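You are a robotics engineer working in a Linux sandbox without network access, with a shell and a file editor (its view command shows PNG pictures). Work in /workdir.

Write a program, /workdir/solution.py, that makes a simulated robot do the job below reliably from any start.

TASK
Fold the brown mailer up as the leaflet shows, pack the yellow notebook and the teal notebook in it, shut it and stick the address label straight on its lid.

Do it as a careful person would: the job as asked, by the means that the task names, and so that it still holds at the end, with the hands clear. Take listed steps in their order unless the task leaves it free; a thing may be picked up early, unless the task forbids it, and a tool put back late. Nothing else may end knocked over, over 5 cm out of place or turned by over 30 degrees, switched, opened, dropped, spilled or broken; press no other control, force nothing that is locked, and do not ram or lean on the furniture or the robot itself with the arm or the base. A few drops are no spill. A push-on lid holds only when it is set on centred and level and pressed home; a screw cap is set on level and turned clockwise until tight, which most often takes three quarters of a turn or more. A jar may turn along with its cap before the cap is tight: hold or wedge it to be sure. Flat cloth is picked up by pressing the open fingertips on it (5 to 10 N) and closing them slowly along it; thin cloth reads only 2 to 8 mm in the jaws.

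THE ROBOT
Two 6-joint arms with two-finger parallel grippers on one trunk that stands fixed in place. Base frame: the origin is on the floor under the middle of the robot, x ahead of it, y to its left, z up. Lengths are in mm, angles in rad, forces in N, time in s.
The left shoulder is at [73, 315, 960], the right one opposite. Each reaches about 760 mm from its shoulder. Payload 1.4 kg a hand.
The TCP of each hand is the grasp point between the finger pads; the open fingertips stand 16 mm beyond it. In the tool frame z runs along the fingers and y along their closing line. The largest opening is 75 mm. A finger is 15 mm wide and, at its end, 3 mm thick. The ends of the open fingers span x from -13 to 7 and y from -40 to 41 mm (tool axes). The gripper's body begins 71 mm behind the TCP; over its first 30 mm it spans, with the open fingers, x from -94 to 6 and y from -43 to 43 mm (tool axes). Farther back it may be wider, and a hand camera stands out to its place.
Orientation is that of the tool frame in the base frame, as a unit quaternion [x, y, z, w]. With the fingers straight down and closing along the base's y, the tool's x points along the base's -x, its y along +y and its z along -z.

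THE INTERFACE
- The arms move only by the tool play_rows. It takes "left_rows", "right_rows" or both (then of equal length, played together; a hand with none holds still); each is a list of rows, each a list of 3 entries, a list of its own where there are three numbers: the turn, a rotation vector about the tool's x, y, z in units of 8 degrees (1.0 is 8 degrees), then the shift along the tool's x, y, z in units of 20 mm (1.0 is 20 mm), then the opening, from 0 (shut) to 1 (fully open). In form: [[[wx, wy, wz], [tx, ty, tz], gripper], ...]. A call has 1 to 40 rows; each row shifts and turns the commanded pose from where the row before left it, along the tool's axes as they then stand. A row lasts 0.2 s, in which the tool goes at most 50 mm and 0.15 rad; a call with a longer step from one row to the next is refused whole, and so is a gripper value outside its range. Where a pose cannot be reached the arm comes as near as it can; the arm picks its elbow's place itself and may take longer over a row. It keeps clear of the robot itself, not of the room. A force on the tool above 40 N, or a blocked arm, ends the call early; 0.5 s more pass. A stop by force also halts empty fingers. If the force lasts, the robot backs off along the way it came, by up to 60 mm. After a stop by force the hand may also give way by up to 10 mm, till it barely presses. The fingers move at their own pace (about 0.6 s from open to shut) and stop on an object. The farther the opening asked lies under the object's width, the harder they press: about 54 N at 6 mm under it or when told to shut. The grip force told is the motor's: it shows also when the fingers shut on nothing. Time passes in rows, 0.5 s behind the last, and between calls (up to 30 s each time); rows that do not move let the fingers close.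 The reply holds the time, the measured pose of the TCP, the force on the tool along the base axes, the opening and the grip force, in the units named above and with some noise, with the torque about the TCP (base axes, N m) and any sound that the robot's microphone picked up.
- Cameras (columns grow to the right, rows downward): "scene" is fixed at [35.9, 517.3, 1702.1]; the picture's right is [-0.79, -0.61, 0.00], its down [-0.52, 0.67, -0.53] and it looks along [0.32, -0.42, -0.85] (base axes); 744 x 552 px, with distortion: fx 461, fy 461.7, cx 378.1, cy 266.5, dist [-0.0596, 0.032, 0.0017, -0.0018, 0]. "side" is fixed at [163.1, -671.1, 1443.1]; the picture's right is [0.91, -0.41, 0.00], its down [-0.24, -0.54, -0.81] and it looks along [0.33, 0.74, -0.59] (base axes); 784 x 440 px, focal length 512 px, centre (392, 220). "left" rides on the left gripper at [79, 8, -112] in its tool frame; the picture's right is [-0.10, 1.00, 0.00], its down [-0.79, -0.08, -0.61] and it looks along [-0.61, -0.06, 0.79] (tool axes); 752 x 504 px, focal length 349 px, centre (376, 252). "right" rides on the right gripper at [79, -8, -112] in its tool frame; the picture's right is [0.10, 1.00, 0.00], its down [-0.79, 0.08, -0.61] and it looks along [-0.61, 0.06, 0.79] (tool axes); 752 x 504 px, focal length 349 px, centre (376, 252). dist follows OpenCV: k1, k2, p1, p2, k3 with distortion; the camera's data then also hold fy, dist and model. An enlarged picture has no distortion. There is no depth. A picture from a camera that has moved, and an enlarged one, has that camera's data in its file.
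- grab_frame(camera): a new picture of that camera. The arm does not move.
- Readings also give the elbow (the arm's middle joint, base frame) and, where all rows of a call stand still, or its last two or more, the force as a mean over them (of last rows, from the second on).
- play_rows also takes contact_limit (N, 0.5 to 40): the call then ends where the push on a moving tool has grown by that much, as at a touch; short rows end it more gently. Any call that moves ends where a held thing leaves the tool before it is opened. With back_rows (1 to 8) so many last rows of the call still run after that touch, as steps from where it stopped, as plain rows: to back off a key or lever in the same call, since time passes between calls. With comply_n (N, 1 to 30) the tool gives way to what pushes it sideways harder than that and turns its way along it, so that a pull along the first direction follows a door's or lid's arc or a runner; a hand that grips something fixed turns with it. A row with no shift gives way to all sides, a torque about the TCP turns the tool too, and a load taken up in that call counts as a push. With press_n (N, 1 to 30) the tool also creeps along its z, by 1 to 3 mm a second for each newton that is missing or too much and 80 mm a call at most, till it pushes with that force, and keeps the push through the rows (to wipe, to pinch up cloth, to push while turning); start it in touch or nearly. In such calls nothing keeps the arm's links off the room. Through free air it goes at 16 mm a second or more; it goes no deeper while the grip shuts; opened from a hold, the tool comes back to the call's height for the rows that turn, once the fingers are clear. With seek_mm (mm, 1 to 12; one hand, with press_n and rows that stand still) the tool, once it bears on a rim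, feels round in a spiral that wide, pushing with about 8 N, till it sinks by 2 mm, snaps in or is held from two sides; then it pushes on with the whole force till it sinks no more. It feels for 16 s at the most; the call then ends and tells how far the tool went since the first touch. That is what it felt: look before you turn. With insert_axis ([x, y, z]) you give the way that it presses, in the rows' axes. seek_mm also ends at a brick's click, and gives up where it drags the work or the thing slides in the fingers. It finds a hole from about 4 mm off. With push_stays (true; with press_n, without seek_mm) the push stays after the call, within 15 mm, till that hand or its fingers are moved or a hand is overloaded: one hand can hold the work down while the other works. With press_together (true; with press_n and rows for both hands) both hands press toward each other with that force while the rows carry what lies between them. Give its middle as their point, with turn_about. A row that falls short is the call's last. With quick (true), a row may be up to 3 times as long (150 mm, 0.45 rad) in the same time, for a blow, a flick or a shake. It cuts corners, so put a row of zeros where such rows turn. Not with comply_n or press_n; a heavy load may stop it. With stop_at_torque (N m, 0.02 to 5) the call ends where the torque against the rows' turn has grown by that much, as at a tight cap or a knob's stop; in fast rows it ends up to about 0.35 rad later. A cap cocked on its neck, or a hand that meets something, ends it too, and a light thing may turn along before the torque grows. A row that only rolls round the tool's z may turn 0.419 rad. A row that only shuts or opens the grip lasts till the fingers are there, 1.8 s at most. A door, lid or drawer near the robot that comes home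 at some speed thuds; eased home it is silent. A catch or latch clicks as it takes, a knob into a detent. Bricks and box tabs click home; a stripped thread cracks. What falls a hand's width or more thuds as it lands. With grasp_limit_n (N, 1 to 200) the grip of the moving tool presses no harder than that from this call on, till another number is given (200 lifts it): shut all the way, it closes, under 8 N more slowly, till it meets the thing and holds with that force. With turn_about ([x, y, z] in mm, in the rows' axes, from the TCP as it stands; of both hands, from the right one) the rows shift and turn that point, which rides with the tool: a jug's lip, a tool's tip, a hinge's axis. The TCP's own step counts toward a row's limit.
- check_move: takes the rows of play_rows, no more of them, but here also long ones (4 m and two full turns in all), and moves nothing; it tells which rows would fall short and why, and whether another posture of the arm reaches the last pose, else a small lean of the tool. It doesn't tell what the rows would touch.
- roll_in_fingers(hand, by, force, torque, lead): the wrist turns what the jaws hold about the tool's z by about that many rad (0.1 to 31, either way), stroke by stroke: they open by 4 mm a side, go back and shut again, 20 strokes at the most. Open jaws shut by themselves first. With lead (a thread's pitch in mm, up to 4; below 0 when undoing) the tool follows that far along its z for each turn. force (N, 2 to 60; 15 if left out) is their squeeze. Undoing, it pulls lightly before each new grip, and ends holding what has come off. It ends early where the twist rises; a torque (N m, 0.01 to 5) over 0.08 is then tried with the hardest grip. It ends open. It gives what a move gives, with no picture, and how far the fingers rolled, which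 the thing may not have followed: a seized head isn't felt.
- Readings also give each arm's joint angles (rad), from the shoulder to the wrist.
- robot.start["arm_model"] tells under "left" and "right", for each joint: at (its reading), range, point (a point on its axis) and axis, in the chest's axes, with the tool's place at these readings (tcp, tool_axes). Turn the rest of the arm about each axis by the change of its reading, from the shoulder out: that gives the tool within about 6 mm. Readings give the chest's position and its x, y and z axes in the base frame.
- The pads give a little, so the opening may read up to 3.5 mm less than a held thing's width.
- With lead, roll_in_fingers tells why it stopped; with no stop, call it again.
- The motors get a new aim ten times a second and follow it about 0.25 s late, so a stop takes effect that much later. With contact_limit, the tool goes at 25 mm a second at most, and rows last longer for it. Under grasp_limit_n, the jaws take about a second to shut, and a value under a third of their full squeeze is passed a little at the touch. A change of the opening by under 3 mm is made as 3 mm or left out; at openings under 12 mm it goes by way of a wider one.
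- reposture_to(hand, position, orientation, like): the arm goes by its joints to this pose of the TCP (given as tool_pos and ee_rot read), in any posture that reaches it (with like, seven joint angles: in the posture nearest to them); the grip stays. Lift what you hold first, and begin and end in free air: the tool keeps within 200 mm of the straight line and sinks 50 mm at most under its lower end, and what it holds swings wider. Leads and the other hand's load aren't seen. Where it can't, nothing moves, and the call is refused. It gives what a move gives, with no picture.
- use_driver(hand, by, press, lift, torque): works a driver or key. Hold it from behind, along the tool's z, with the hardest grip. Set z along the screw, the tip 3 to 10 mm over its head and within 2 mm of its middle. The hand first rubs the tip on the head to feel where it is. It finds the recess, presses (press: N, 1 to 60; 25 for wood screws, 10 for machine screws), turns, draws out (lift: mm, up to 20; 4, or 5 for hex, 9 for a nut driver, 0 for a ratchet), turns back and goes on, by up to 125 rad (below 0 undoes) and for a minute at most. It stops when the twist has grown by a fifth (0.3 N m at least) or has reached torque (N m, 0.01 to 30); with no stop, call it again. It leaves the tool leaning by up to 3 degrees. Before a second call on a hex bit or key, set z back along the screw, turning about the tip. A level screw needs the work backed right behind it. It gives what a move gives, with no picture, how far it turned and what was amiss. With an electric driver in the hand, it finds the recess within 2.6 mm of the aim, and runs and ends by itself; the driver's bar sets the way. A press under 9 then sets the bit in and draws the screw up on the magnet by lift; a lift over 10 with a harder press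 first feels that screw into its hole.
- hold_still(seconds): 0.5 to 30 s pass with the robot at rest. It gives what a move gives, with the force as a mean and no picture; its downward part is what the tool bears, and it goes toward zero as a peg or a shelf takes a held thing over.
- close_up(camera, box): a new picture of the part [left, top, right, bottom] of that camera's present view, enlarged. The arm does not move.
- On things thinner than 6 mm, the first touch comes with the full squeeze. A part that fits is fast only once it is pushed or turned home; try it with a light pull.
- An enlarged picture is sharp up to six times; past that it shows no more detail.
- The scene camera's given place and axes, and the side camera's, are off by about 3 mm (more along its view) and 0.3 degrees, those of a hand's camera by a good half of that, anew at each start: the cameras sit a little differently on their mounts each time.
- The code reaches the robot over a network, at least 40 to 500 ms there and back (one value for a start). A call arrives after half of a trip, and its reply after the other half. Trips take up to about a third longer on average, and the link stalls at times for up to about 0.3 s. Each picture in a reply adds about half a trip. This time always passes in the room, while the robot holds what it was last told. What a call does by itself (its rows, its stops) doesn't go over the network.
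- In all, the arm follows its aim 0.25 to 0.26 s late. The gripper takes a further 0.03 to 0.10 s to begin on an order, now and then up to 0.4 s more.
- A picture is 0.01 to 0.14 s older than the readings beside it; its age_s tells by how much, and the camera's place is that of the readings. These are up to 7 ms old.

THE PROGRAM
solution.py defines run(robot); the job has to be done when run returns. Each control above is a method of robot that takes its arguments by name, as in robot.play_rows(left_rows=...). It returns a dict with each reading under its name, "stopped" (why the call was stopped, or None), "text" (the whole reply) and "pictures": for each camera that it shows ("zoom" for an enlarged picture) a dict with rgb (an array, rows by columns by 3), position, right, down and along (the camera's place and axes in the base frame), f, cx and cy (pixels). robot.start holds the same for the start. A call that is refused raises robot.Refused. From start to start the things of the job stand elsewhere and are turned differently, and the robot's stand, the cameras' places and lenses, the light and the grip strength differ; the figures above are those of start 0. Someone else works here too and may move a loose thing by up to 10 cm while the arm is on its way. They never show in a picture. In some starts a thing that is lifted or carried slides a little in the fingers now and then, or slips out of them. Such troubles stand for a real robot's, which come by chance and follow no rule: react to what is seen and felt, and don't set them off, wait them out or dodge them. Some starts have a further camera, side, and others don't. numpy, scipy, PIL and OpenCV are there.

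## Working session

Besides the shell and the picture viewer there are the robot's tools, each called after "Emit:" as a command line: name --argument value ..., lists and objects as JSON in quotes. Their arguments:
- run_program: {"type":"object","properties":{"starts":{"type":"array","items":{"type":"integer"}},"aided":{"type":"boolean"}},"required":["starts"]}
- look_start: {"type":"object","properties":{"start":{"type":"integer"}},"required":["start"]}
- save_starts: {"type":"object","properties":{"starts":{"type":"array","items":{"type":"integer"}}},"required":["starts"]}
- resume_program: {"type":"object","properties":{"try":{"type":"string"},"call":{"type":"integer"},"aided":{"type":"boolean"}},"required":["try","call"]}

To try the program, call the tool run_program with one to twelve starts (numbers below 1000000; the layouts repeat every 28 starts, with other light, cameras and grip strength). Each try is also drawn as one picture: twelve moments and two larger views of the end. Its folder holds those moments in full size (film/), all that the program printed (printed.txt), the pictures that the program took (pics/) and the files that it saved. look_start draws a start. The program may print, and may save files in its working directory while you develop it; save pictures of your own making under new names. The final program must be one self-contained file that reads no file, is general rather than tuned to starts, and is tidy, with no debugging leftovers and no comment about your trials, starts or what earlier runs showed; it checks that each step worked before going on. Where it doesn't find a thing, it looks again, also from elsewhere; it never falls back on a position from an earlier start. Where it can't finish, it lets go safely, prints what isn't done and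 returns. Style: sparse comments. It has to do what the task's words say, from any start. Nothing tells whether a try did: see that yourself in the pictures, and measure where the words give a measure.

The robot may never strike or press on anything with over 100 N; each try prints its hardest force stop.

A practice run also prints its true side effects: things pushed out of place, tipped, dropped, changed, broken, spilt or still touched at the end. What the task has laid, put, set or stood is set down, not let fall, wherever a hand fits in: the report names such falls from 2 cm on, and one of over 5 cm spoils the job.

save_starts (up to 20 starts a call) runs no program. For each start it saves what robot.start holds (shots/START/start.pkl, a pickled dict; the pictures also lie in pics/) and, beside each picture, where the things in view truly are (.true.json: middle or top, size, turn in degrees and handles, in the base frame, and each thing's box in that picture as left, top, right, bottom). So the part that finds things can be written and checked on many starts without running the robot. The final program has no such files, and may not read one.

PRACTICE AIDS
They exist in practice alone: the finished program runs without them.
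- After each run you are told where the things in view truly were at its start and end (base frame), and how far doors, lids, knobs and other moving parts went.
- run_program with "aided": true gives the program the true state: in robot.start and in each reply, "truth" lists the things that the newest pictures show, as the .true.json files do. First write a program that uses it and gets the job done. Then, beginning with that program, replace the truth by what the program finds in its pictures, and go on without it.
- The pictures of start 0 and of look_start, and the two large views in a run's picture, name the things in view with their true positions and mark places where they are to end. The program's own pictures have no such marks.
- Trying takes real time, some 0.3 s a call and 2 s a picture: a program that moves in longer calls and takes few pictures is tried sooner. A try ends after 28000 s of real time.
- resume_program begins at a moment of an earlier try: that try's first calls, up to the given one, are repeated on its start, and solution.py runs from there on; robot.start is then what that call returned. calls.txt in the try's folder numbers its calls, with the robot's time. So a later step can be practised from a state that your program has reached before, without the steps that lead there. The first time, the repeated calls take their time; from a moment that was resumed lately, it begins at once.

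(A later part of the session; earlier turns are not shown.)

```bash
cd /workdir && cat bench.py
```

```text
BOOK = block((-73, 73), (-4, 4), (-47, 47))
HOLDER = block((-60, 60), (-52, 52), (-1.5, 32))
FEEDER = [block((-60, 60), (-9, 99), (-1.5, 73.5)), block((-50, 50), (-19, -9), (63.5, 73.5))]
LABEL = block((-30, 30), (-42.5, 42.5), (-1, 1))
FRONT, BACK, SIDE = pose(rot(Z * np.pi), -62.5 * Y), pose(None, 62.5 * Y), pose(rot(-Z * np.pi / 2), 98.2 * X)
TOP = SIDE @ pose(None, 48 * Y)
NOBODY = ([], [])
SHUT = dict(lid=91, tuck=88, wingL=91, wingR=91)


def at(R, p, tip=TIP):
    """The tool pose with orientation R that has a point of the tool at p."""
    return pose(R, np.asarray(p, float) - R @ np.asarray(tip, float))


def up(height):
    return pose(None, height * Z)


def tool(toward, lean, camera):
    """Fingers leaning from straight down toward a bearing, the camera at another bearing (degrees)."""
    a, t, c = np.radians([toward, lean, camera])
    return rot(t * np.array([np.sin(a), -np.cos(a), 0])) @ aim(-Z, [np.cos(c), np.sin(c), 0])


def standing(R, p, opening=0.0):
    """Like at, with the lowest point of the fingers at the height of p."""
    T = at(R, p)
    return up(p[2] - lowest([(f, T @ pose(None, [0, s * 37.5 * opening, 0])) for s in (1, -1) for f in FINGERS[s]])) @ T


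def station(frame, T, opening=0.0, push=0 * Z):
    """A tool pose with its opening and push, given in a frame that may be a mirror image."""
    return frame @ T @ np.diag([1, np.sign(np.linalg.det(frame)), 1, 1]), opening, frame[:3, :3] @ push


def radial(angle):
    """Along a flap folded by an angle about the x axis, and square to it in the way it folds."""
    c, s = np.cos(np.radians(angle)), np.sin(np.radians(angle))
    return np.array([0, c, s]), np.array([0, -s, c])


class Routes:
    """The cheapest ways along which the mailer can slide, on a grid of x, y and yaw."""
    NEXT = np.stack(np.mgrid[-1:2, -1:2, -1:2], -1)
    LENGTHS = np.linalg.norm(NEXT * [15, 15, 26], axis=-1)

    def __init__(self, angles, things, rim, depth, left, x):
        self.grid = np.stack(np.meshgrid(x + np.arange(-90, 181, 15), np.arange(-345, 346, 15), np.arange(0, 360, 10), indexing='ij'), -1)
        self.outline = np.vstack([apply(T, CUT[name][0]) for name, T in panel_poses(np.eye(4), angles).items()])[::4]
        self.rim, free = rim, np.zeros((400, 250), np.uint8)
        free[:int(left / 4) + 200, 30:int(depth / 4)] = 1
        for parts in things:
            cv2.fillConvexPoly(free, cv2.convexHull(np.int32(corners(parts)[:, :2] / 4 + [0, 200])), 0)
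        self.room = 4 * (cv2.distanceTransform(free, cv2.DIST_L2, 5) - cv2.distanceTransform(1 - free, cv2.DIST_L2, 5))
        self.tolls = np.array([self.toll(row) for row in self.grid])
        self.tolls[[0, -1]] = self.tolls[:, [0, -1]] = 1e4

    def toll(self, places):
        """What it costs to come near other things or the table's edge."""
        P = (places[..., :1] + 1j * places[..., 1:2]) + np.exp(1j * np.radians(places[..., 2:])) * (self.outline[:, 0] + 1j * self.outline[:, 1])
        room = self.room[np.clip(P.imag / 4 + 200, 0, 399).astype(int), np.clip(P.real / 4, 0, 249).astype(int)].min(-1)
        overhang = self.rim + 68 - np.minimum(P.real.mean(-1) + 15, places[..., 0])
        return (np.maximum(35 - room, 0) / 6) ** 2 + 20 * np.maximum(5 - room, 0) + (np.maximum(overhang, 0) / 4) ** 2

    def spread(self, place):
        self.costs = np.full(self.tolls.shape, 1e7)
        self.costs.flat[np.linalg.norm(apart(self.grid, place), axis=-1).argmin()] = 0
        for _ in range(60):
            self.costs = np.minimum(self.costs, self.tolls + grey_erosion(self.costs, structure=-self.LENGTHS, mode='wrap'))

    def way_to(self, cell):
        """The poses that lead to a cell, without the start."""
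        way = []
        while self.costs[cell] > 0:
            way.insert(0, placed(self.grid[cell]))
            cells = (cell + self.NEXT.reshape(-1, 3)) % self.costs.shape
            cell = tuple(cells[np.argmin(self.costs[tuple(cells.T)] + np.where(self.LENGTHS > 0, self.LENGTHS, 1e7).ravel())])
        return way


def placed(place):
    return flat_pose(*place[:2], np.radians(place[2]))


def apart(places, place):
    d = places - np.asarray(place, float)
    d[..., 2] = np.degrees(wrap(np.radians(d[..., 2])))
    return d


class Bench:
    """Knows where things stand, and slides the mailer to where the hands have room."""
    FINE = np.r_[0.7, 0.7, 0.5, [1.5] * (len(NAMES) - 1)]

    def __init__(self, robot):
        self.rig = Mover(robot)
        self.eyes = Eyes(self.rig)
        self.B, self.angles, self.loose, self.locked = None, dict.fromkeys(NAMES[1:], 0.0), {}, []
        self.holder, self.feeder, self.waiting = None, None, list(SLOTS)
        self.depth, self.wary, self.settled = 630.0, False, None

    def survey(self):
        rig, eyes, views = self.rig, self.eyes, []
        if self.B is None:
            self.B, views = eyes.calibrate()
            self.update()
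            self.depth = max(self.depth, corners(rig.things['mailer'])[:, 0].max() + 10)
            self.widen(rig.things['mailer'])
        views += [eyes.shoot(c) for c in eyes.offsets]
        for hand in HANDS:
            views.append(eyes.scan(hand))
            rig.park(hand)
        rig.rim = rig.rim or table_edge(views)
        self.find_holder(views)
        self.find_feeder(views)
        rig.floor, rig.depth = TABLE, max(self.depth + 25, self.holder[0, 3] + 125, self.feeder[0, 3] + 60)

    def widen(self, parts):
        """The room's wall is some way beyond whatever stands on the table."""
        self.rig.wall = max(self.rig.wall, corners(parts)[:, 1].max() + 45)

    def find(self, what, marks, T, views, *sight):
        """Looks at a thing from new places until two pictures agree on where it is; T is where it was last seen."""
        yaws, fresh, wrong = np.arange(0, 360, 6) if T is None else np.degrees(yaw_of(T)) + np.arange(-48, 49, 6), [], []
        T = locate(views, marks, yaws)[1] if T is None else T
        for attempt in range(10):
            hand = HANDS[attempt % 2 if attempt in (4, 5) else int(T[1, 3] < 0)]
            self.rig.park(other(hand))
            fresh.append(self.eyes.scan(hand, views) if attempt in (4, 5) else self.eyes.regard(hand, T, marks, fresh, *sight))
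            T = locate([*views, *fresh], marks, yaws, wrong=wrong)[1]
            best = sorted(fresh, key=lambda view: likeness([view], marks, T))[-2:]
            score, T = polish(best, marks, T, (2, 1))
            self.found(what, T, [likeness([v], marks, T) for v in fresh])  #DEV
            if score > 1 and likeness(best[:1], marks, T) > 0.3:
                return T
            if attempt % 2 and score < 0.9 and len(views):
                wrong.append(T[:2, 3])
                T = locate([*views, *fresh], marks, yaws, wrong=wrong)[1]
        raise Stuck(f'the {what} is not in sight')

    def find_holder(self, views=()):
        marks = [mark for colour in self.waiting for mark in book_marks(colour, SLOTS[colour][1])]
        self.holder = self.find('notebook holder', marks, self.holder, views, Y, 0.6)
        self.stock()
        self.widen(self.rig.things['holder'])

    def stock(self, without=None):
        self.rig.things['holder'] = [(HOLDER, self.holder)] + [(BOOK, self.holder @ pose(None, SLOTS[c])) for c in self.waiting if c != without]

    def find_feeder(self, views=()):
        self.feeder = self.find('label', FEEDER_MARKS, self.feeder, views)
        self.rig.things['feeder'] = [(part, self.feeder) for part in FEEDER]

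    def update(self):
        coming = {name: middle for name, (_, middle, _) in self.loose.items()}
        self.rig.things['mailer'] = card_solids(self.B, self.angles) + (card_solids(self.B, {**self.angles, **coming}) if coming else [])

    def closed(self):
        """A lid whose tuck flap isn't behind the front wall springs up farther than this."""
        return bool(self.angles['lid'] > 66) and len(self.locked) == 2

    def expect(self, **outcomes):
        """Notes the lowest, likeliest and highest angle at which creases will rest after the coming move."""
        self.loose.update(outcomes)
        self.update()

    def tracker(self, views, B, shift, ranges):
        fast = [name + tag for tag in self.locked for name in ('fear', 'bear', 'outer', 'top', 'inner')]
        covered = [name for name in fast if 'ear' in name] + ['wingL', 'wingR', 'tuck'] * self.closed()
        sigma = [0.3 if name in fast + covered else np.ptp(ranges[name]) / 2 if name in ranges else 3 for name in NAMES[1:]]
        return Tracker(views, Tracker.pack(B, self.angles), np.r_[shift, shift, shift / 2, sigma], covered)

    def track(self, views, shift, ranges):
        """The best fit to some views, with its quality; a poor one is tried again from a rough search."""
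        fits = []
        for widened, (turn, enough) in enumerate(((0, 0.72), (44, 0.55), (44, 0.5), (180, 0))):
            B = self.B
            if turn:
                B = locate(views, mailer_marks(self.angles), np.degrees(yaw_of(B)) + np.arange(-turn, turn + 1, 4), B[:2, 3], 140)[1]
            if widened == 2:
                ranges = {name: (-30, 130) for name in NAMES[1:] if name[-1] not in self.locked or 'wing' in name}
            tracker = self.tracker(views, B, shift, ranges)
            fits.append((tracker.search(ranges) - 0.04 * widened, tracker))
            if max(quality for quality, _ in fits) > enough:
                break
        return max(fits, key=lambda fit: fit[0])

    def look(self, hands=HANDS, shift=6.0):
        """Measures the mailer; each picture is taken from where it tells the most."""
        eyes, ranges = self.eyes, {name: (low, high) for name, (low, _, high) in self.loose.items()}
        self.angles.update({name: middle for name, (_, middle, _) in self.loose.items()})
        tracker, views = self.tracker([], self.B, shift, ranges), []
        middle = corners(card_solids(self.B, self.angles)).mean(0)
        wanted = [0, 1, 2] + [NAMES.index(name) + 2 for name in ranges]
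        worth = lambda view: -0.5 * np.log(tracker.foresee(view)[1] + self.FINE ** 2) @ np.where(np.isin(np.arange(len(self.FINE)), wanted), 1, 0.3)
        for attempt in range(5):
            views = views[-2:] + [eyes.peek(hands, middle, worth, views)]
            if not attempt:
                count, camera = max([(0, '')] + [(tracker.foresee(eyes.preview(c))[0], c) for c in eyes.offsets])
                views += [eyes.shoot(camera, middle, 280)] if count > 50 else []
            quality, fit = self.track(views, shift, ranges)
            sure = np.all(np.diag(fit.spread)[wanted] < 6 * self.FINE[wanted] ** 2) and len(views) > 1
            self.looked(quality, fit, views, sure)  #DEV
            if quality > (0.6 if attempt < 3 else 0.45) and (sure or attempt):
                self.B, angles = fit.unpack(fit.state)
                self.angles.update(angles)
                self.angles.update(SHUT if self.closed() else {})
                self.loose = {}
                return self.update()
            tracker = fit if quality > 0.6 else tracker
        raise Stuck('the mailer is not in sight')

    def approach(self, hand, T, opening):
        """Goes to a pose near the mailer, and makes sure that it has not been moved meanwhile."""
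        self.rig.travel(hand, T, opening, rest=2)
        if self.wary and not self.loose:
            self.wary, tracker = False, self.tracker([self.eyes.shoot(hand)], self.B, 2.0, {})
            tracker.fit((5, 4, 3))
            self.glanced(tracker)  #DEV
            if tracker.found.sum() < 0.4 * (tracker.sought.sum() - 30):
                raise Stuck('the mailer has been moved')

    def put(self, hand, T, opening, push):
        self.approach(hand, up(30) @ T, opening)
        above, touching = (up(4) @ T, opening, 0 * Z), (T, opening, -1.5 * Z)
        self.rig.go(hand, above, above, touching, touching, touching, (T, opening, push), step=10)

    def lift(self, hand, height=60):
        T = self.rig[hand].true()
        self.rig.go(hand, (T, None, 0 * Z), up(height) @ T, step=15)

    def frame(self, side):
        return self.B @ np.diag([side, 1., 1, 1])

    def settle(self, *options, shun=()):
        """Slides the mailer until the hands have room. Each option is (y, yaw, stations): the place liked best, and
        the (hands, station) that must be possible for the mailer as it stands. Returns the number of the one reached."""
        rig, x, before, known = self.rig, max(400, self.rig.rim + 72), inv(self.B), {}
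        routes = Routes(self.angles, [rig.things['holder'], rig.things['feeder'], *shun], rig.rim, self.depth, rig.wall - 15, x)

        def dislike(k, places):
            return 2 * routes.toll(places) + np.abs(apart(places, [x, *options[k][:2]])) @ [1 / 3, 1 / 8, 1 / 1.5]

        def cramp(k, place):
            if (k, *place) not in known:
                D = placed(place) @ before
                rooms = [max(rig.clearance(h, (D @ T, opening, D[:3, :3] @ push), NOBODY, [], 16) for h in hands) for hands, (T, opening, push) in options[k][2]]
                known[(k, *place)] = sum((16 - room) ** 2 / 4 for room in rooms)
            return known[(k, *place)]

        dislikes = np.array([[dislike(k, row) for row in routes.grid] for k in range(len(options))])
        inertia, self.settled = 10 * (self.settled == options[0][:2]), options[0][:2]
        for moves in range(14):
            here = Tracker.pack(self.B, self.angles)[:3]
            stay, option = min((dislike(k, here) + cramp(k, here), k) for k in range(len(options)))
            routes.spread(here)
            costs, best, goal = dislikes + 0.04 * routes.costs, stay - 10 - (3 * moves or inertia), None
            for i in np.argsort(costs, axis=None)[:400]:
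                k, *cell = np.unravel_index(i, costs.shape)
                if costs.flat[i] >= best:
                    break
                cost = costs.flat[i] + cramp(k, routes.grid[tuple(cell)])
                if cost < best:
                    best, goal = cost, tuple(cell)
            print('settle', here, round(stay), '->', goal and routes.grid[goal], round(best), len(known))  #DEV
            if goal is None or moves > 11 and stay < best + 40:
                return option
            way = routes.way_to(goal) or [placed(routes.grid[goal])]
            self.carry(way) if self.angles['front'] > 70 and self.angles['lid'] < 30 else self.drag(way[:6][-1])
        raise Stuck('the mailer does not get to where the hands have room')

    def drag(self, goal):
        """Slides the mailer toward a pose with two fingertips on it. It follows only in part, and turns only while it slides, so they go farther and in loops."""
        rig, options, force, start = self.rig, [], 10, self.B
        turn, shares = wrap(yaw_of(goal) - yaw_of(start)), np.linspace(0, 1, 6)
        height = 49.5 if self.closed() else 1.5

        def way(T, s):
            A = start @ T
            return pose(rot(2.2 * turn * s * Z) @ A[:3, :3], (A + 1.3 * (blend(start, goal, s) @ T - A))[:3, 3])

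        for hand in HANDS:
            for x, y, camera in np.ndindex(3, 6 if self.angles['back'] < 3 else 2, 12):
                T = standing(tool(0, 0, 30 * camera), [40 * x - 40, 40 * y - 20, height], 1.0)
                slack = np.minimum.accumulate([min(rig[hand].slack(way(T, s)), (way(T, s)[0, 3] - rig.rim - 45) / 100) for s in shares])
                n = int(np.sum(slack >= 0.1))
                if n > 1:
                    options.append((n + 2 * min(slack[n - 1], 0.4) - np.hypot(40 * x - 40, 40 * y - 60) / 400, n, hand, T))
        walls = lambda s: card_solids(blend(start, goal, s), self.angles, ['floor']) if self.angles['back'] > 45 > self.angles['lid'] else []
        for _, n, hand, T in sorted(options, key=lambda option: -option[0]):
            if all(rig.clearance(hand, (way(T, s), 1, -force * Z), NOBODY, walls(s)) > 6 for s in shares[:n]):
                break
        else:
            raise Stuck('no hand reaches the mailer')
        rig.park(other(hand))
        self.put(hand, way(T, 0), 1, -force * Z)
        end = shares[n - 1]
        loops = np.ceil(max(500 * abs(turn) * end - np.linalg.norm((way(T, end) - way(T, 0))[:3, 3]) - 8, 0) / 130)
        poses = [pose(None, rot(2 * np.pi * loops * s * Z)[0] * min(22, 90 * loops * min(s, 1 - s))) @ way(T, s * end) for s in np.linspace(0, 1, int(10 * loops) + n)]
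        rig.go(hand, *[(B, 1, force * (0.42 * unit((B - A)[:3, 3]) - Z)) for A, B in zip(poses, poses[1:])], step=16, rest=2)
        self.note(f'dragged {loops} to {Tracker.pack(blend(start, goal, end), self.angles)[:3]}', hand)  #DEV
        self.B = blend(start, goal, 0.85 * end)
        self.update()
        self.lift(hand, 35)
        self.look([hand], 15)

    def carry(self, way):
        """Takes the mailer by its front wall and slides it along as much of a way as one grip allows."""
        rig, angle = self.rig, self.angles['front']
        way = [self.B] + [way[i] for i in np.unique(np.round(np.linspace(-1, len(way) - 1, 6)[1:]).clip(0).astype(int))]
        grip = lambda x, slant, camera, lean: FRONT @ at(rot(X * np.radians(angle - 90 + lean)) @ tool(0, slant, 180 * (camera > 0)), x * X + 24 * radial(angle + lean)[0])
        for n in range(len(way), 1, -1):
            moments = [(B, rise, card_solids(B, self.angles, ['front'])) for B, rise in [(way[n - 1], 38), (way[0], 38)] + [(B, 0) for B in way[:n]]]
            with contextlib.suppress(Stuck):
                hand, found = rig.either(lambda *x: [((up(rise) @ B @ grip(*x), 0.3, 0 * Z), card) for B, rise, card in moments], [0, 0, 0, 0 if self.locked else 12], [55, 25, 50, 6 if self.locked else 10])
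                break
        else:
            raise Stuck('no hand reaches the front wall')
        T = grip(*found)
        self.approach(hand, up(38) @ self.B @ T, 0.5)
        rig.go(hand, self.B @ T)
        rig.jaws(hand, 0, grasp_limit_n=20)
        self.note('gripped', hand)  #DEV
        rig.go(hand, *[B @ T for B in way[1:n]], step=18, rest=2)
        self.B = way[n - 1]
        self.update()
        rig.jaws(hand, 0.5, grasp_limit_n=200)
        rig.go(hand, up(38) @ self.B @ T)
        self.look([hand])
```

```bash
cd /workdir && cat fold.py
```

```text
def bearing(angle, inward, forward):
    along, square = radial(angle)
    return forward * square - inward * along


def pusher(angle, length, depth, lean, camera=0, x=0.0, slant=0.0, width=0.0):
    """The leading finger behind a flap that is folded about the x axis, reaching in under its edge by depth."""
    along, square = radial(angle)
    gape = np.radians(max(0, 83 - lean - angle))
    p = x * X + (length - depth * np.cos(gape)) * along - (1.5 + depth * np.sin(gape)) * square
    R = rot(-X * np.radians(lean)) @ tool(180, slant, camera)
    T = at(R, p, [0, -(2.5 + width / 2) * np.sign(R[1, 1]), 16])
    return up(max(0, -1.5 - lowest([(FINGERS[s][0], T) for s in (1, -1)]))) @ T


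def against(name, P, T):
    """T moved square to a panel at P until the shut fingers touch its outer face."""
    points = apply(inv(P) @ T, np.vstack([TIP] + [f.points for s in (1, -1) for f in FINGERS[s][:2]]))
    near = CARD[name].distance(points * [1, 1, 0]) < 0
    return pose(None, P[:3, 2] * (-1.5 - points[near | (np.arange(len(points)) == 0), 2].max())) @ T


class Folder(Bench):
    """Folds the walls. Moves are laid out for side 1; for side -1 they are mirrored."""
    # Where the holding hand presses: x, y, bearing of its lean, lean, bearing of its camera; their leeway; its push.
    HOLDS = {'back': ([10, -32, 100, 46, 10], [30, 5, 25, 10, 30], [0, 2.5, -16]),
             'front': ([50, 10, 200, 22, 0], [35, 20, 90, 20, 80], [0, -4.5, -24]),
             'side': ([-50, -20, 35, 25, 305], [20, 20, 50, 12, 45], [2.5, 0, -18]),
             'lid': ([-42, -10, 55, 34, 290], [15, 15, 35, 14, 45], [1.1, 0.6, -13])}
    # The jaws' tilt on a double wall, their push down and their squeeze, from gentle to hard.
    TILTS = ((0, 0, 25), (0, -3, 25), (6, 0, 25), (12, 5, 25), (12, 12, 25), (17, 3, 25), (20, 10, 25), (20, 10, 200), (26, 12, 200))
    EARS = {'bear': [135, 28, 212, 0.1], 'fear': [130, 22, 208, 0.3]}

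    def press(self, side, kind, spot=None):
        x, y, *turn = self.HOLDS[kind][0] if spot is None else spot
        return station(self.frame(side), standing(tool(*turn), [x, y, 15.5 if kind == 'lid' else 1.5]), 0, np.array(self.HOLDS[kind][2]))

    def hold(self, hand, way, best, spread, mates):
        """Presses shut fingers down at way(numbers), clear of the other arm's coming postures and of the card that goes with each."""
        now = self.rig.bodies(other(hand))
        make = lambda *x: [(way(x), *mate) for mate in mates] + [((up(30) @ way(x)[0], 0, 0 * Z), now, [])]
        self.put(hand, *way(self.rig.choose(hand, make, best, spread)))

    def hold_down(self, hand, side, kind, mates):
        self.hold(hand, lambda spot: self.press(side, kind, spot), *self.HOLDS[kind][:2], mates)

    def card(self, *skip, **angles):
        """The card to keep clear of; the upright lid may be pushed back a little."""
        return card_solids(self.B, {**self.angles, 'back': min(self.angles['back'], 78), **angles}, skip)

    def seen_from(self, side):
        swap = str.maketrans('LR', 'RL') if side < 0 else {}
        return {name.translate(swap): angle for name, angle in self.angles.items()}

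    def edge(self, frame, panel, point):
        """Angle and distance of a point of a panel, seen from the crease of a frame."""
        p = apply(inv(frame) @ panel_poses(self.B, self.angles)[panel], point)
        return np.degrees(np.arctan2(p[2], p[1])), np.hypot(*p[1:])

    def touch(self, side, name, point, R, force=0, rise=0, **angles):
        """The station at which shut fingers push on the outer face of a panel."""
        P = panel_poses(np.eye(4), {**self.seen_from(side), **angles})[name]
        T = against(name, P, at(R, apply(P, [*point, -1.5])))
        return station(self.frame(side), up(rise) @ T, 0, force * P[:3, 2])

    def sweep(self, hand, frame, way, angle, end, force, most, step=16):
        """Pushes a flap round its crease, harder as the finger lags; way(angle, force) is the station there."""
        arm = self.rig[hand]
        for _ in range(int((end - angle) / step) + 5):
            target = min(angle + step, end)
            self.rig.go(hand, way(target, force), step=8)
            goal, tip = (apply(inv(frame) @ T, TIP) for T in (arm.goal, arm.bent()))
            lag = np.degrees(wrap(np.arctan2(goal[2], goal[1]) - np.arctan2(tip[2], tip[1])))
            self.note(f'sweep {target:.0f} lag {lag:.0f} rho {np.hypot(*tip[1:]):.0f}/{np.hypot(*goal[1:]):.0f} R {force:.1f}')  #DEV
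            if abs(lag) > 40 or np.hypot(*tip[1:]) < 17:
                raise Stuck('the finger has slipped along the flap')
            angle, force = target - lag, np.clip(force + 0.002 * lag * np.hypot(*goal[1:]), 0, most)
            if target == end and lag < 3:
                break

    def pry_way(self, side):
        """Stations at which the pad of an open finger bears on the cut edge of the tuck flap."""
        def way(angle, force=0, inward=0, away=0 * Z):
            along, square = radial(angle)
            T = at(rot(-X * np.radians(8)) @ tool(180, 0, 0), 20 * X + 212.5 * along - 1.5 * square + away, TIP - 37.5 * Y)
            return station(self.frame(side) @ BACK, T, 1, bearing(angle, inward, force))
        return way

    def pry(self, hand, side):
        """Lifts the flat lid by friction: a little, so that the pad can get below its edge, then far enough to leave a set."""
        rig, way = self.rig, self.pry_way(side)
        rig.travel(hand, way(0, 0, 0, [0, 8, 25])[0], 1)
        self.expect(back=(-3, 6, 20), lid=(-4, 3, 15))
        rig[hand].tip = TIP - 37.5 * side * Y
        for top in (10, 36):
            rig.go(hand, way(0, 0, 0, [0, 8, 4]), way(0, -5, 0, [0, 8, 0]), step=7, rest=1)
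            rig.go(hand, way(0, -4, 3, [0, 8, 0]), *[way(0, -4, 7.5)] * 2, way(0, -4, 6.5), way(0, 0, 6.5), step=5, rest=1)
            arc = np.linspace(0, top, int(top / 6) + 1)[1:]
            rig.go(hand, *[way(angle, 1.3 * min(1, angle / 15), np.interp(angle, [16, 28], [6.5, 3.5])) for angle in arc], step=10, rest=8)
            self.note('pried', hand)  #DEV
            rig.go(hand, way(0.4 * top, 0, 2), way(0.4 * top), way(0.4 * top, 0, 0, [0, 12, 0]), step=14)
        rig.go(hand, way(0.4 * top, 0, 0, [0, 12, 30]), step=14)
        rig[hand].tip = TIP

    def pinch_way(self, frame, length, camera, x, slant):
        """Stations with one open finger standing behind a crease and the other at the cut edge of its flap."""
        def way(tilt, width=66, force=22, inward=0):
            R = rot(X * np.radians(tilt)) @ tool(180, slant, camera)
            T = at(R, [x, length - 66.5, 1.5], TIP - width / 2 * Y * np.sign(R[1, 1]))
            return station(frame, T, width / 75, -inward * Y - force * Z)
        return way

    def pinch(self, hands, frame, length, camera, force, best, spread, card, **outcomes):
        """Squeezes a flat flap's edge against the standing finger and tips it up; best is the x, slant and tilt liked best."""
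        rig, make = self.rig, lambda x, slant, top: [(self.pinch_way(frame, length, camera, x, slant)(tilt), card) for tilt in (top, 0)]
        hand, (x, slant, top) = rig.either(make, best, spread, hands)
        way, squeeze = self.pinch_way(frame, length, camera, x, slant), (length + 3) / 75
        start = way(-3, 75)[0]
        standing_side = -Y * np.sign(start[:3, 1] @ frame[:3, 1])
        self.approach(hand, up(25) @ start, 1)
        self.expect(**outcomes)
        rig[hand].tip = TIP + 22 * standing_side
        rig.go(hand, (up(4) @ start, 1, 0 * Z), way(-3, 75, 22, 4), step=10)
        rig.jaws(hand, squeeze, grasp_limit_n=force)
        rig[hand].tip = TIP + 45 * standing_side
        T, _, push = way(top, 66, 21, 4)
        rig.go(hand, (T, squeeze, push), turn=0.065)
        self.note(f"pinched {rig.reply[hand + '_grasp_force']}", hand)  #DEV
        rig.go(hand, way(top, 75, 0), up(18) @ way(top, 75)[0], up(50) @ start, grasp_limit_n=200)
        rig[hand].tip = TIP

    def back_way(self, side, length=212.5, first=10):
        def way(angle, force, inward=0, away=0 * Z):
            T = pusher(angle, length, np.interp(angle, [60, 85, 110, 114], [first, 40, 82, 170]), np.interp(angle, [0, 30, 90], [10, 20, 35]), 0, 20)
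            return station(self.frame(side) @ BACK, pose(None, away) @ T, 0, bearing(angle, inward, force))
        return way

    def front_way(self, side, depth=10):
        def way(angle, force, away=0 * Z):
            T = pusher(angle, 48, np.interp(angle, [60, 90], [depth, 10]), np.interp(angle, [20, 140], [18, 30]), 180, 40, -10)
            return station(self.frame(side) @ FRONT, pose(None, away) @ T, 0, bearing(angle, 0 if np.any(away) else np.interp(angle, [25, 60], [5, 0]), force))
        return way

    def lay_crosswise(self):
        """Lays the mailer with its lid toward one arm and its front toward the other; returns the side that this makes."""
        options = []
        for side in (1, -1):
            near, far, back, front = [HANDS[side < 0]], [HANDS[side > 0]], self.back_way(side), self.front_way(side)
            stations = [(far, self.pry_way(side)(0)), (far, back(10, 0, 0, [0, 18, 0])), (far, back(50, 2)),
                        (far, back(105, 2)), (far, back(155, 10)), (near, self.press(side, 'back')), (near, front(20, 0, [0, 12, 0])),
                        (near, front(150, 7)), (far, self.press(side, 'front')), (HANDS, self.pinch_way(self.frame(side) @ FRONT, 48, 180, -40, 0)(28))]
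            options.append((105 * side, 90 + 80 * side, stations))
        return (1, -1)[self.settle(*options)]

    def lift_front(self):
        side = self.lay_crosswise()
        card = self.card('floor', 'front', 'outerL', 'outerR', 'fearL', 'fearR') if self.angles['back'] > 30 else []
        self.pinch(HANDS, self.frame(side) @ FRONT, 48, 180, 19, [-50, 0, 28], [28, 0, 4], card, front=(-3, 20, 45))

    def fold_back(self):
        """Sweeps the lid up and over, and holds the back wall bent past upright, since it springs back."""
        rig, side = self.rig, self.lay_crosswise()
        hand, way = HANDS[side > 0], self.back_way(side)
        rig.park(other(hand))
        rig.travel(hand, way(self.angles['back'], 0, 0, [0, 20, 110])[0], 1)
        mates = [(rig.bodies(hand, way(angle, force)), self.card('floor', back=min(angle, 143))) for angle, force in ((155, 10), (110, 2))]
        self.hold_down(other(hand), side, 'back', mates)
        for attempt in range(5):
            frame = self.frame(side) @ BACK
            start, length = self.edge(frame, 'tuck', [0, 275, 0])
            if start > 3:
                break
            if attempt == 4:
                raise Stuck('the lid does not come up')
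            self.pry(hand, side)
            self.look([hand])
        way = self.back_way(side, length, np.clip(length * np.sin(np.radians(start)) - 3, 4, 18))
        rig.travel(hand, way(start, 0, 0, [0, 18, 30])[0], 0)
        self.expect(back=(0, 86, 100), lid=(-8, 5, 70), bearL=(-45, -10, 10), bearR=(-45, -10, 10))
        rig.go(hand, way(start, 0, 0, [0, 18, 0]), way(start, 0), step=10)
        self.note('under', hand, other(hand))  #DEV
        self.sweep(hand, frame, way, start, 110, 1.3, 2.4, step=21)
        rig.go(hand, *[way(angle, force, 0.5 * force) for angle, force in ((111, 1.7), (112, 2.2), (113, 3), (114, 4.6))], step=10, rest=1)
        self.note('slid', hand)  #DEV
        self.sweep(hand, frame, way, 114, 155, 5, 12, step=14)
        rig.wait(10)
        self.note('over', hand, other(hand))  #DEV
        rig.go(hand, way(130, 3), *[way(angle, 0) for angle in (118, 105, 90)], way(90, 0, 0, [0, 30, 60]), step=16)
        self.lift(other(hand))

    def fold_front(self):
        if self.angles['front'] < 10:
            return self.lift_front()
        rig, side = self.rig, self.lay_crosswise()
        hand, start = HANDS[side < 0], self.angles['front']
        way = self.front_way(side, np.clip(48 * np.sin(np.radians(start)) - 3, 4, 12))
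        rig.park(other(hand))
        rig.travel(hand, way(start, 0, [0, 40, 70])[0], 0)
        mates = [(rig.bodies(hand, way(angle, 7)), self.card('floor', 'outerL', 'outerR', front=angle)) for angle in (150, 20, 50, 90, 130)]
        self.hold_down(other(hand), side, 'front', mates + [(rig.bodies(hand, way(start, 0, [0, 12, 20])), [])])
        rig.travel(hand, way(start, 0, [0, 12, 20])[0], 0)
        self.expect(front=(0, 86, 100), fearL=(-45, -10, 10), fearR=(-45, -10, 10))
        rig.go(hand, way(start, 0, [0, 12, 0]), way(start, 0), step=5)
        self.note('touch', hand, other(hand))  #DEV
        self.sweep(hand, self.frame(side) @ FRONT, way, start, 155, 5, 12)
        rig.wait(8)
        self.note('over', hand, other(hand))  #DEV
        rig.go(hand, way(130, 3), way(105, 0), way(82, 0), way(82, 0, [0, 15, 40]), step=15)
        self.lift(other(hand))

    def ear_way(self, side, name, toward, lean, camera, turn):
        sign = 1 if name == 'bear' else -1
        return lambda angle, *push: self.touch(side, name + 'R', (135, 86 * sign), tool(toward, lean, camera - sign * turn * angle), *push, **{name + 'R': angle})

    def flap_way(self, side, first=10):
        def way(angle, force, away=0 * Z):
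            width = np.interp(angle, [50, 90], [0, 52])
            lean, slant = np.interp(angle, [10, 40, 90, 160], [14, 20, 20, 0]), np.interp(angle, [10, 70], [12, 33])
            T = pusher(angle, 101, np.interp(angle, [50, 90], [first, 29]), lean, 0, np.interp(angle, [10, 80], [30, 4]), slant, width)
            return station(self.frame(side) @ SIDE, pose(None, away) @ T, width / 75, bearing(angle, 0 if np.any(away) else np.interp(angle, [20, 45], [3, 0]), force))
        return way

    def roll_way(self, side, angle, force, inward=0, deeper=0):
        T = pusher(angle, 53, np.interp(angle, [90, 150, 180], [30, 32, 16]) + deeper, np.interp(angle, [90, 160], [20, 0]), 0, 4, 33, 52)
        return station(self.frame(side) @ SIDE @ up(48), T, 52 / 75, bearing(angle, inward, force))

    def wipe_way(self, side, height, force=0, inner=None, tilt=0.0):
        inner, outer = inner or np.interp(height, [30, 52], [-26, -35]), np.interp(height, [36, 45], [3, 15]) + 0.6 * tilt
        T = at(rot(X * np.radians(tilt)) @ tool(180, 33, 0), [4, (inner + outer) / 2, height])
        return station(self.frame(side) @ SIDE, T, (outer - inner) / 75, -force * Z - np.interp(height, [25, 45], [0, 1]) * Y)

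    def roll_stations(self, side):
        return [self.roll_way(side, 185, 5), self.wipe_way(side, 12, 5), self.roll_way(side, 120, 5), self.wipe_way(side, 12, 3, -9, 15)]

    def lay_for_side(self, side):
        hand = HANDS[side > 0]
        stations = [self.flap_way(side)(10, 0, [0, 15, 0]), *self.roll_stations(side)[:2]]
        stations += [self.ear_way(side, name, *best)(angle, 1.5) for name, best in self.EARS.items() for angle in (-20, 148)]
        stations = [([hand], s) for s in stations] + [([other(hand)], self.press(side, 'side'))]
        if not self.side_lifted(side):
            stations += [([hand], self.pinch_way(self.frame(side) @ TOP, 53, 0, 35, 10)(tilt)) for tilt in (0, 34)]
        self.settle((15 * side, -90, stations))

    def side_slope(self, side):
        return self.edge(self.frame(side) @ SIDE, 'inner' + 'LR'[side > 0], [199.2 * side, 0, 0])[0]

    def side_lifted(self, side):
        return self.side_slope(side) > 3

    def lift_side(self, side):
        tag = 'LR'[side > 0]
        self.lay_for_side(side)
        card = self.card('floor', *[name + tag for name in ('outer', 'top', 'inner')], back=self.angles['back'] - 4 * (not self.locked))
        outcomes = {name + tag: (-3, 7, 22) for name in ('top', 'inner')}
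        self.pinch([HANDS[side > 0]], self.frame(side) @ TOP, 53, 0, 15, [35, 14, 32], [18, 16, 3], card, **outcomes)

    def fold_side(self, side):
        """Turns a side's ears in, raises its wall and rolls it over them, while the other hand holds the floor."""
        if not self.side_lifted(side):
            return self.lift_side(side)
        rig, hand, tag = self.rig, HANDS[side > 0], 'LR'[side > 0]
        self.lay_for_side(side)
        rig.clear()
        mate, ears = rig.bodies(other(hand), self.press(side, 'side')), {}
        for name, best in self.EARS.items():
            card = self.card(name + tag, 'floor', back=self.angles['back'])
            make = lambda *x: [(self.ear_way(side, name, *x)(angle, 1.5), mate, card) for angle in (148, self.angles[name + tag] - 20, 40, 100)]
            if self.angles['outer' + tag] < 30:
                ears[name] = rig.choose(hand, make, best, [25, 9, 16, 0.2])
        stations = self.roll_stations(side) + [self.ear_way(side, name, *x)(angle, 1.5) for name, x in ears.items() for angle in (148, 90)]
        card = self.card('floor', back=self.angles['back']) + ([] if self.locked else self.card('floor', back=92, lid=self.angles['lid'] + 8))
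        self.hold_down(other(hand), side, 'side', [(rig.bodies(hand, s), card) for s in stations])
        for attempt in range(5):
            low = [name for name in ears if self.angles[name + tag] < 75]
            if low and attempt > 2:
                raise Stuck('an ear does not stay in')
            for name in low:
                self.fold_ear(hand, name + tag, self.ear_way(side, name, *ears[name]))
            if not low:
                if self.locked or not ears or min(self.angles['front'], self.angles['back']) > 83.5 - attempt:
                    break
                self.straighten(side)
            self.look([hand])
        curled = self.angles['outer' + tag] > 30 and self.angles['top' + tag] + self.angles['inner' + tag] > 60
        self.raise_curled_side(side) if curled else self.raise_side(side)
        self.lock_side(side)
        self.lift(other(hand), 70)

    def fold_ear(self, hand, name, way):
        rig, behind = self.rig, self.angles[name] - 20
        rig.travel(hand, way(behind, 0, 45)[0], 0)
        wall = PANELS[name][0]
        self.expect(**{name: (-30, 85, 115), wall: tuple(self.angles[wall] + np.array([-12, -3, 5]))})
        rig.go(hand, way(behind), *[way(angle, 1.1) for angle in np.linspace(behind + 20, 145, 10)], step=9, rest=1)
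        rig.wait(5)
        self.note('ear', hand)  #DEV
        rig.go(hand, way(125, 0.5), way(100, 0), way(100, 0, 55), step=15)

    def straighten(self, side):
        """Pushes the long walls upright, so that their ears don't stand in the way of the side wall."""
        rig, hand, now = self.rig, HANDS[side > 0], dict(self.angles)
        mate, lid = rig.bodies(other(hand)), (dict(back=now['back'] - 5), dict(back=92, lid=now['lid'] + 8))
        for wall, name, point, best, (before, after), force in (
                ('front', 'front', (62, -99), [90, 20, 240], (dict(front=now['front'] - 16), dict(front=91)), 3.5),
                ('back', 'tuck', (55, 262), [90, 20, 240], lid, 0.8), ('back', 'wingR', (112, 200), [160, 45, 220], lid, 1)):
            way = lambda R, *push, **angles: self.touch(side, name, point, R, *push, **angles)
            card = lambda angles: card_solids(self.B, {**now, **angles}, [name.replace('R', 'LR'[side > 0])])
            moments = [(0, 30, before), (force, 0, after), (0, 0, before)]
            make = lambda *x: [(way(tool(*x), *push, **angles), mate, card(angles)) for *push, angles in moments]
            mark, x = rig.fit(hand, make, best, [70, 20, 80]) if now[wall] < 86 else (-np.inf, None)
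            if mark == -np.inf:
                continue
            R = tool(*x)
            rig.travel(hand, way(R, 0, 30, **before)[0], 0)
            self.expect(**{wall: (now[wall] - 5, 87, 95)})
            rig.go(hand, way(R, **before), way(R, force, **after), step=7, rest=4)
            self.note('straight', hand)  #DEV
            rig.go(hand, way(R, **before), way(R, 0, 30, **before), step=10)
            now[wall] = 87

    def raise_side(self, side):
        """Sweeps the side flap up and rolls it over. Only a push near the upper creases bends the first of them too."""
        rig, hand = self.rig, HANDS[side > 0]
        start = self.side_slope(side)
        way = self.flap_way(side, np.clip(101 * np.sin(np.radians(start)) - 1, 6, 15))
        rig.travel(hand, *way(start, 0, [0, 15, 30])[:2])
        self.expect_rolled(side)
        low, entering = way(start, 0, [0, 12, 0])[0], way(start, 0)
        rig.go(hand, (low, 0, 0 * Z), (low, 0, -2 * Z), (entering[0], 0, 1.4 * entering[2] - 1.5 * Z), step=10, rest=1)
        self.note('under', hand, other(hand))  #DEV
        self.sweep(hand, self.frame(side) @ SIDE, way, start, 90, 1.8, 4.5, step=20)
        for stroke in (((90, 2, 1, 4), (105, 6.5, 0, 4), (120, 8.3, 0, 4), (132, 8.3, 1.2, 4)), ((105, 2, -1.5), (115, 4.2), (135, 5.5, 1.8), (150, 6, 2))):
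            rig.go(hand, *[self.roll_way(side, *moment) for moment in stroke], step=7, rest=2)
            self.note('broken', hand)  #DEV
        rig.go(hand, self.roll_way(side, 170, 4, -1), self.roll_way(side, 180, 3, -1), step=7, rest=1)
        self.note('rolled', hand)  #DEV
        rig.go(hand, *[self.wipe_way(side, height, 3) for height in (52, 44, 34, 22, 12)], self.wipe_way(side, 12, 1), step=6, rest=1)

    def raise_curled_side(self, side):
        """For a wall that has sprung open again: the outer finger pushes it upright while the other passes over it."""
        rig, hand = self.rig, HANDS[side > 0]

        def way(out, high, force=0, width=75, lean=30):
            R = rot(-X * np.radians(lean)) @ tool(180, 33, 0)
            return station(self.frame(side) @ SIDE, at(R, [4, out, high], TIP + width / 2 * Y * np.sign(R[1, 1])), width / 75, -force * Y)

        rig.travel(hand, *way(62, 75)[:2])
        self.expect_rolled(side)
        rig.go(hand, way(62, 36), way(35, 36, 1), way(2, 36, 5), step=8, rest=2)
        self.note('upright', hand)  #DEV
        rig.go(hand, way(2, 38, 5, 46, 28), way(2, 36, 3, 36, 10), step=4, turn=0.05)
        self.note('covered', hand)  #DEV
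        rig.go(hand, *[self.wipe_way(side, height, 3) for height in (30, 22, 12)], self.wipe_way(side, 12, 1), step=6, rest=1)

    def expect_rolled(self, side):
        self.expect(**{name + 'LR'[side > 0]: angles for name, angles in dict(outer=(0, 89, 95), top=(0, 80, 100), inner=(0, 95, 115)).items()})

    def lock_side(self, side):
        """Pinches the double wall and tilts the jaws, which draws the inner wall down until its tabs click."""
        rig, hand, tag, clicks = self.rig, HANDS[side > 0], 'LR'[side > 0], self.rig.clicks
        self.note('wiped', hand)  #DEV
        if (rig[hand].true() - rig[hand].goal)[2, 3] > 20:
            rig.go(hand, self.wipe_way(side, 60))
            raise Stuck('the inner wall does not go down')
        rig.jaws(hand, 0, grasp_limit_n=25)
        for tilt, force, squeeze in self.TILTS:
            rig.go(hand, (self.wipe_way(side, 12, 0, -9, tilt)[0], 0, -force * Z), rest=3, grasp_limit_n=squeeze)
            self.note(f'tilt {tilt} {force} {squeeze}', hand)  #DEV
            if rig.clicks > clicks and tilt >= 12:
                break
        rig.go(hand, (self.wipe_way(side, 12, 0, -9)[0], 0, 0 * Z), grasp_limit_n=20)
        rig.jaws(hand, 0.5 if rig.clicks > clicks else 1, grasp_limit_n=200)
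        if rig.clicks == clicks:
            rig.go(hand, (self.wipe_way(side, 12, 0, -9, -20)[0], 1), (self.wipe_way(side, 90, 0, -9, -20)[0], 1))
            raise Stuck('the tabs have not clicked')
        ridge = lambda height, force=0: station(self.frame(side) @ SIDE, standing(tool(180, 33, 0), [4, -3.4, height]), 0, -force * Z)
        rig.go(hand, ridge(62)[0], step=14)
        rig.jaws(hand, 0)
        rig.go(hand, ridge(50), ridge(49.5, 14), rest=8)
        self.note('ridge', hand)  #DEV
        rig.go(hand, ridge(50), ridge(100), step=15)
        self.locked.append(tag)
        self.loose = {}
        self.angles.update({name + tag: angle for name, angle in dict(fear=89.5, bear=89.5, outer=89.4, top=86.5, inner=92.7).items()})
        self.expect(front=(80, 89, 95), back=(80, 89, 95))
```

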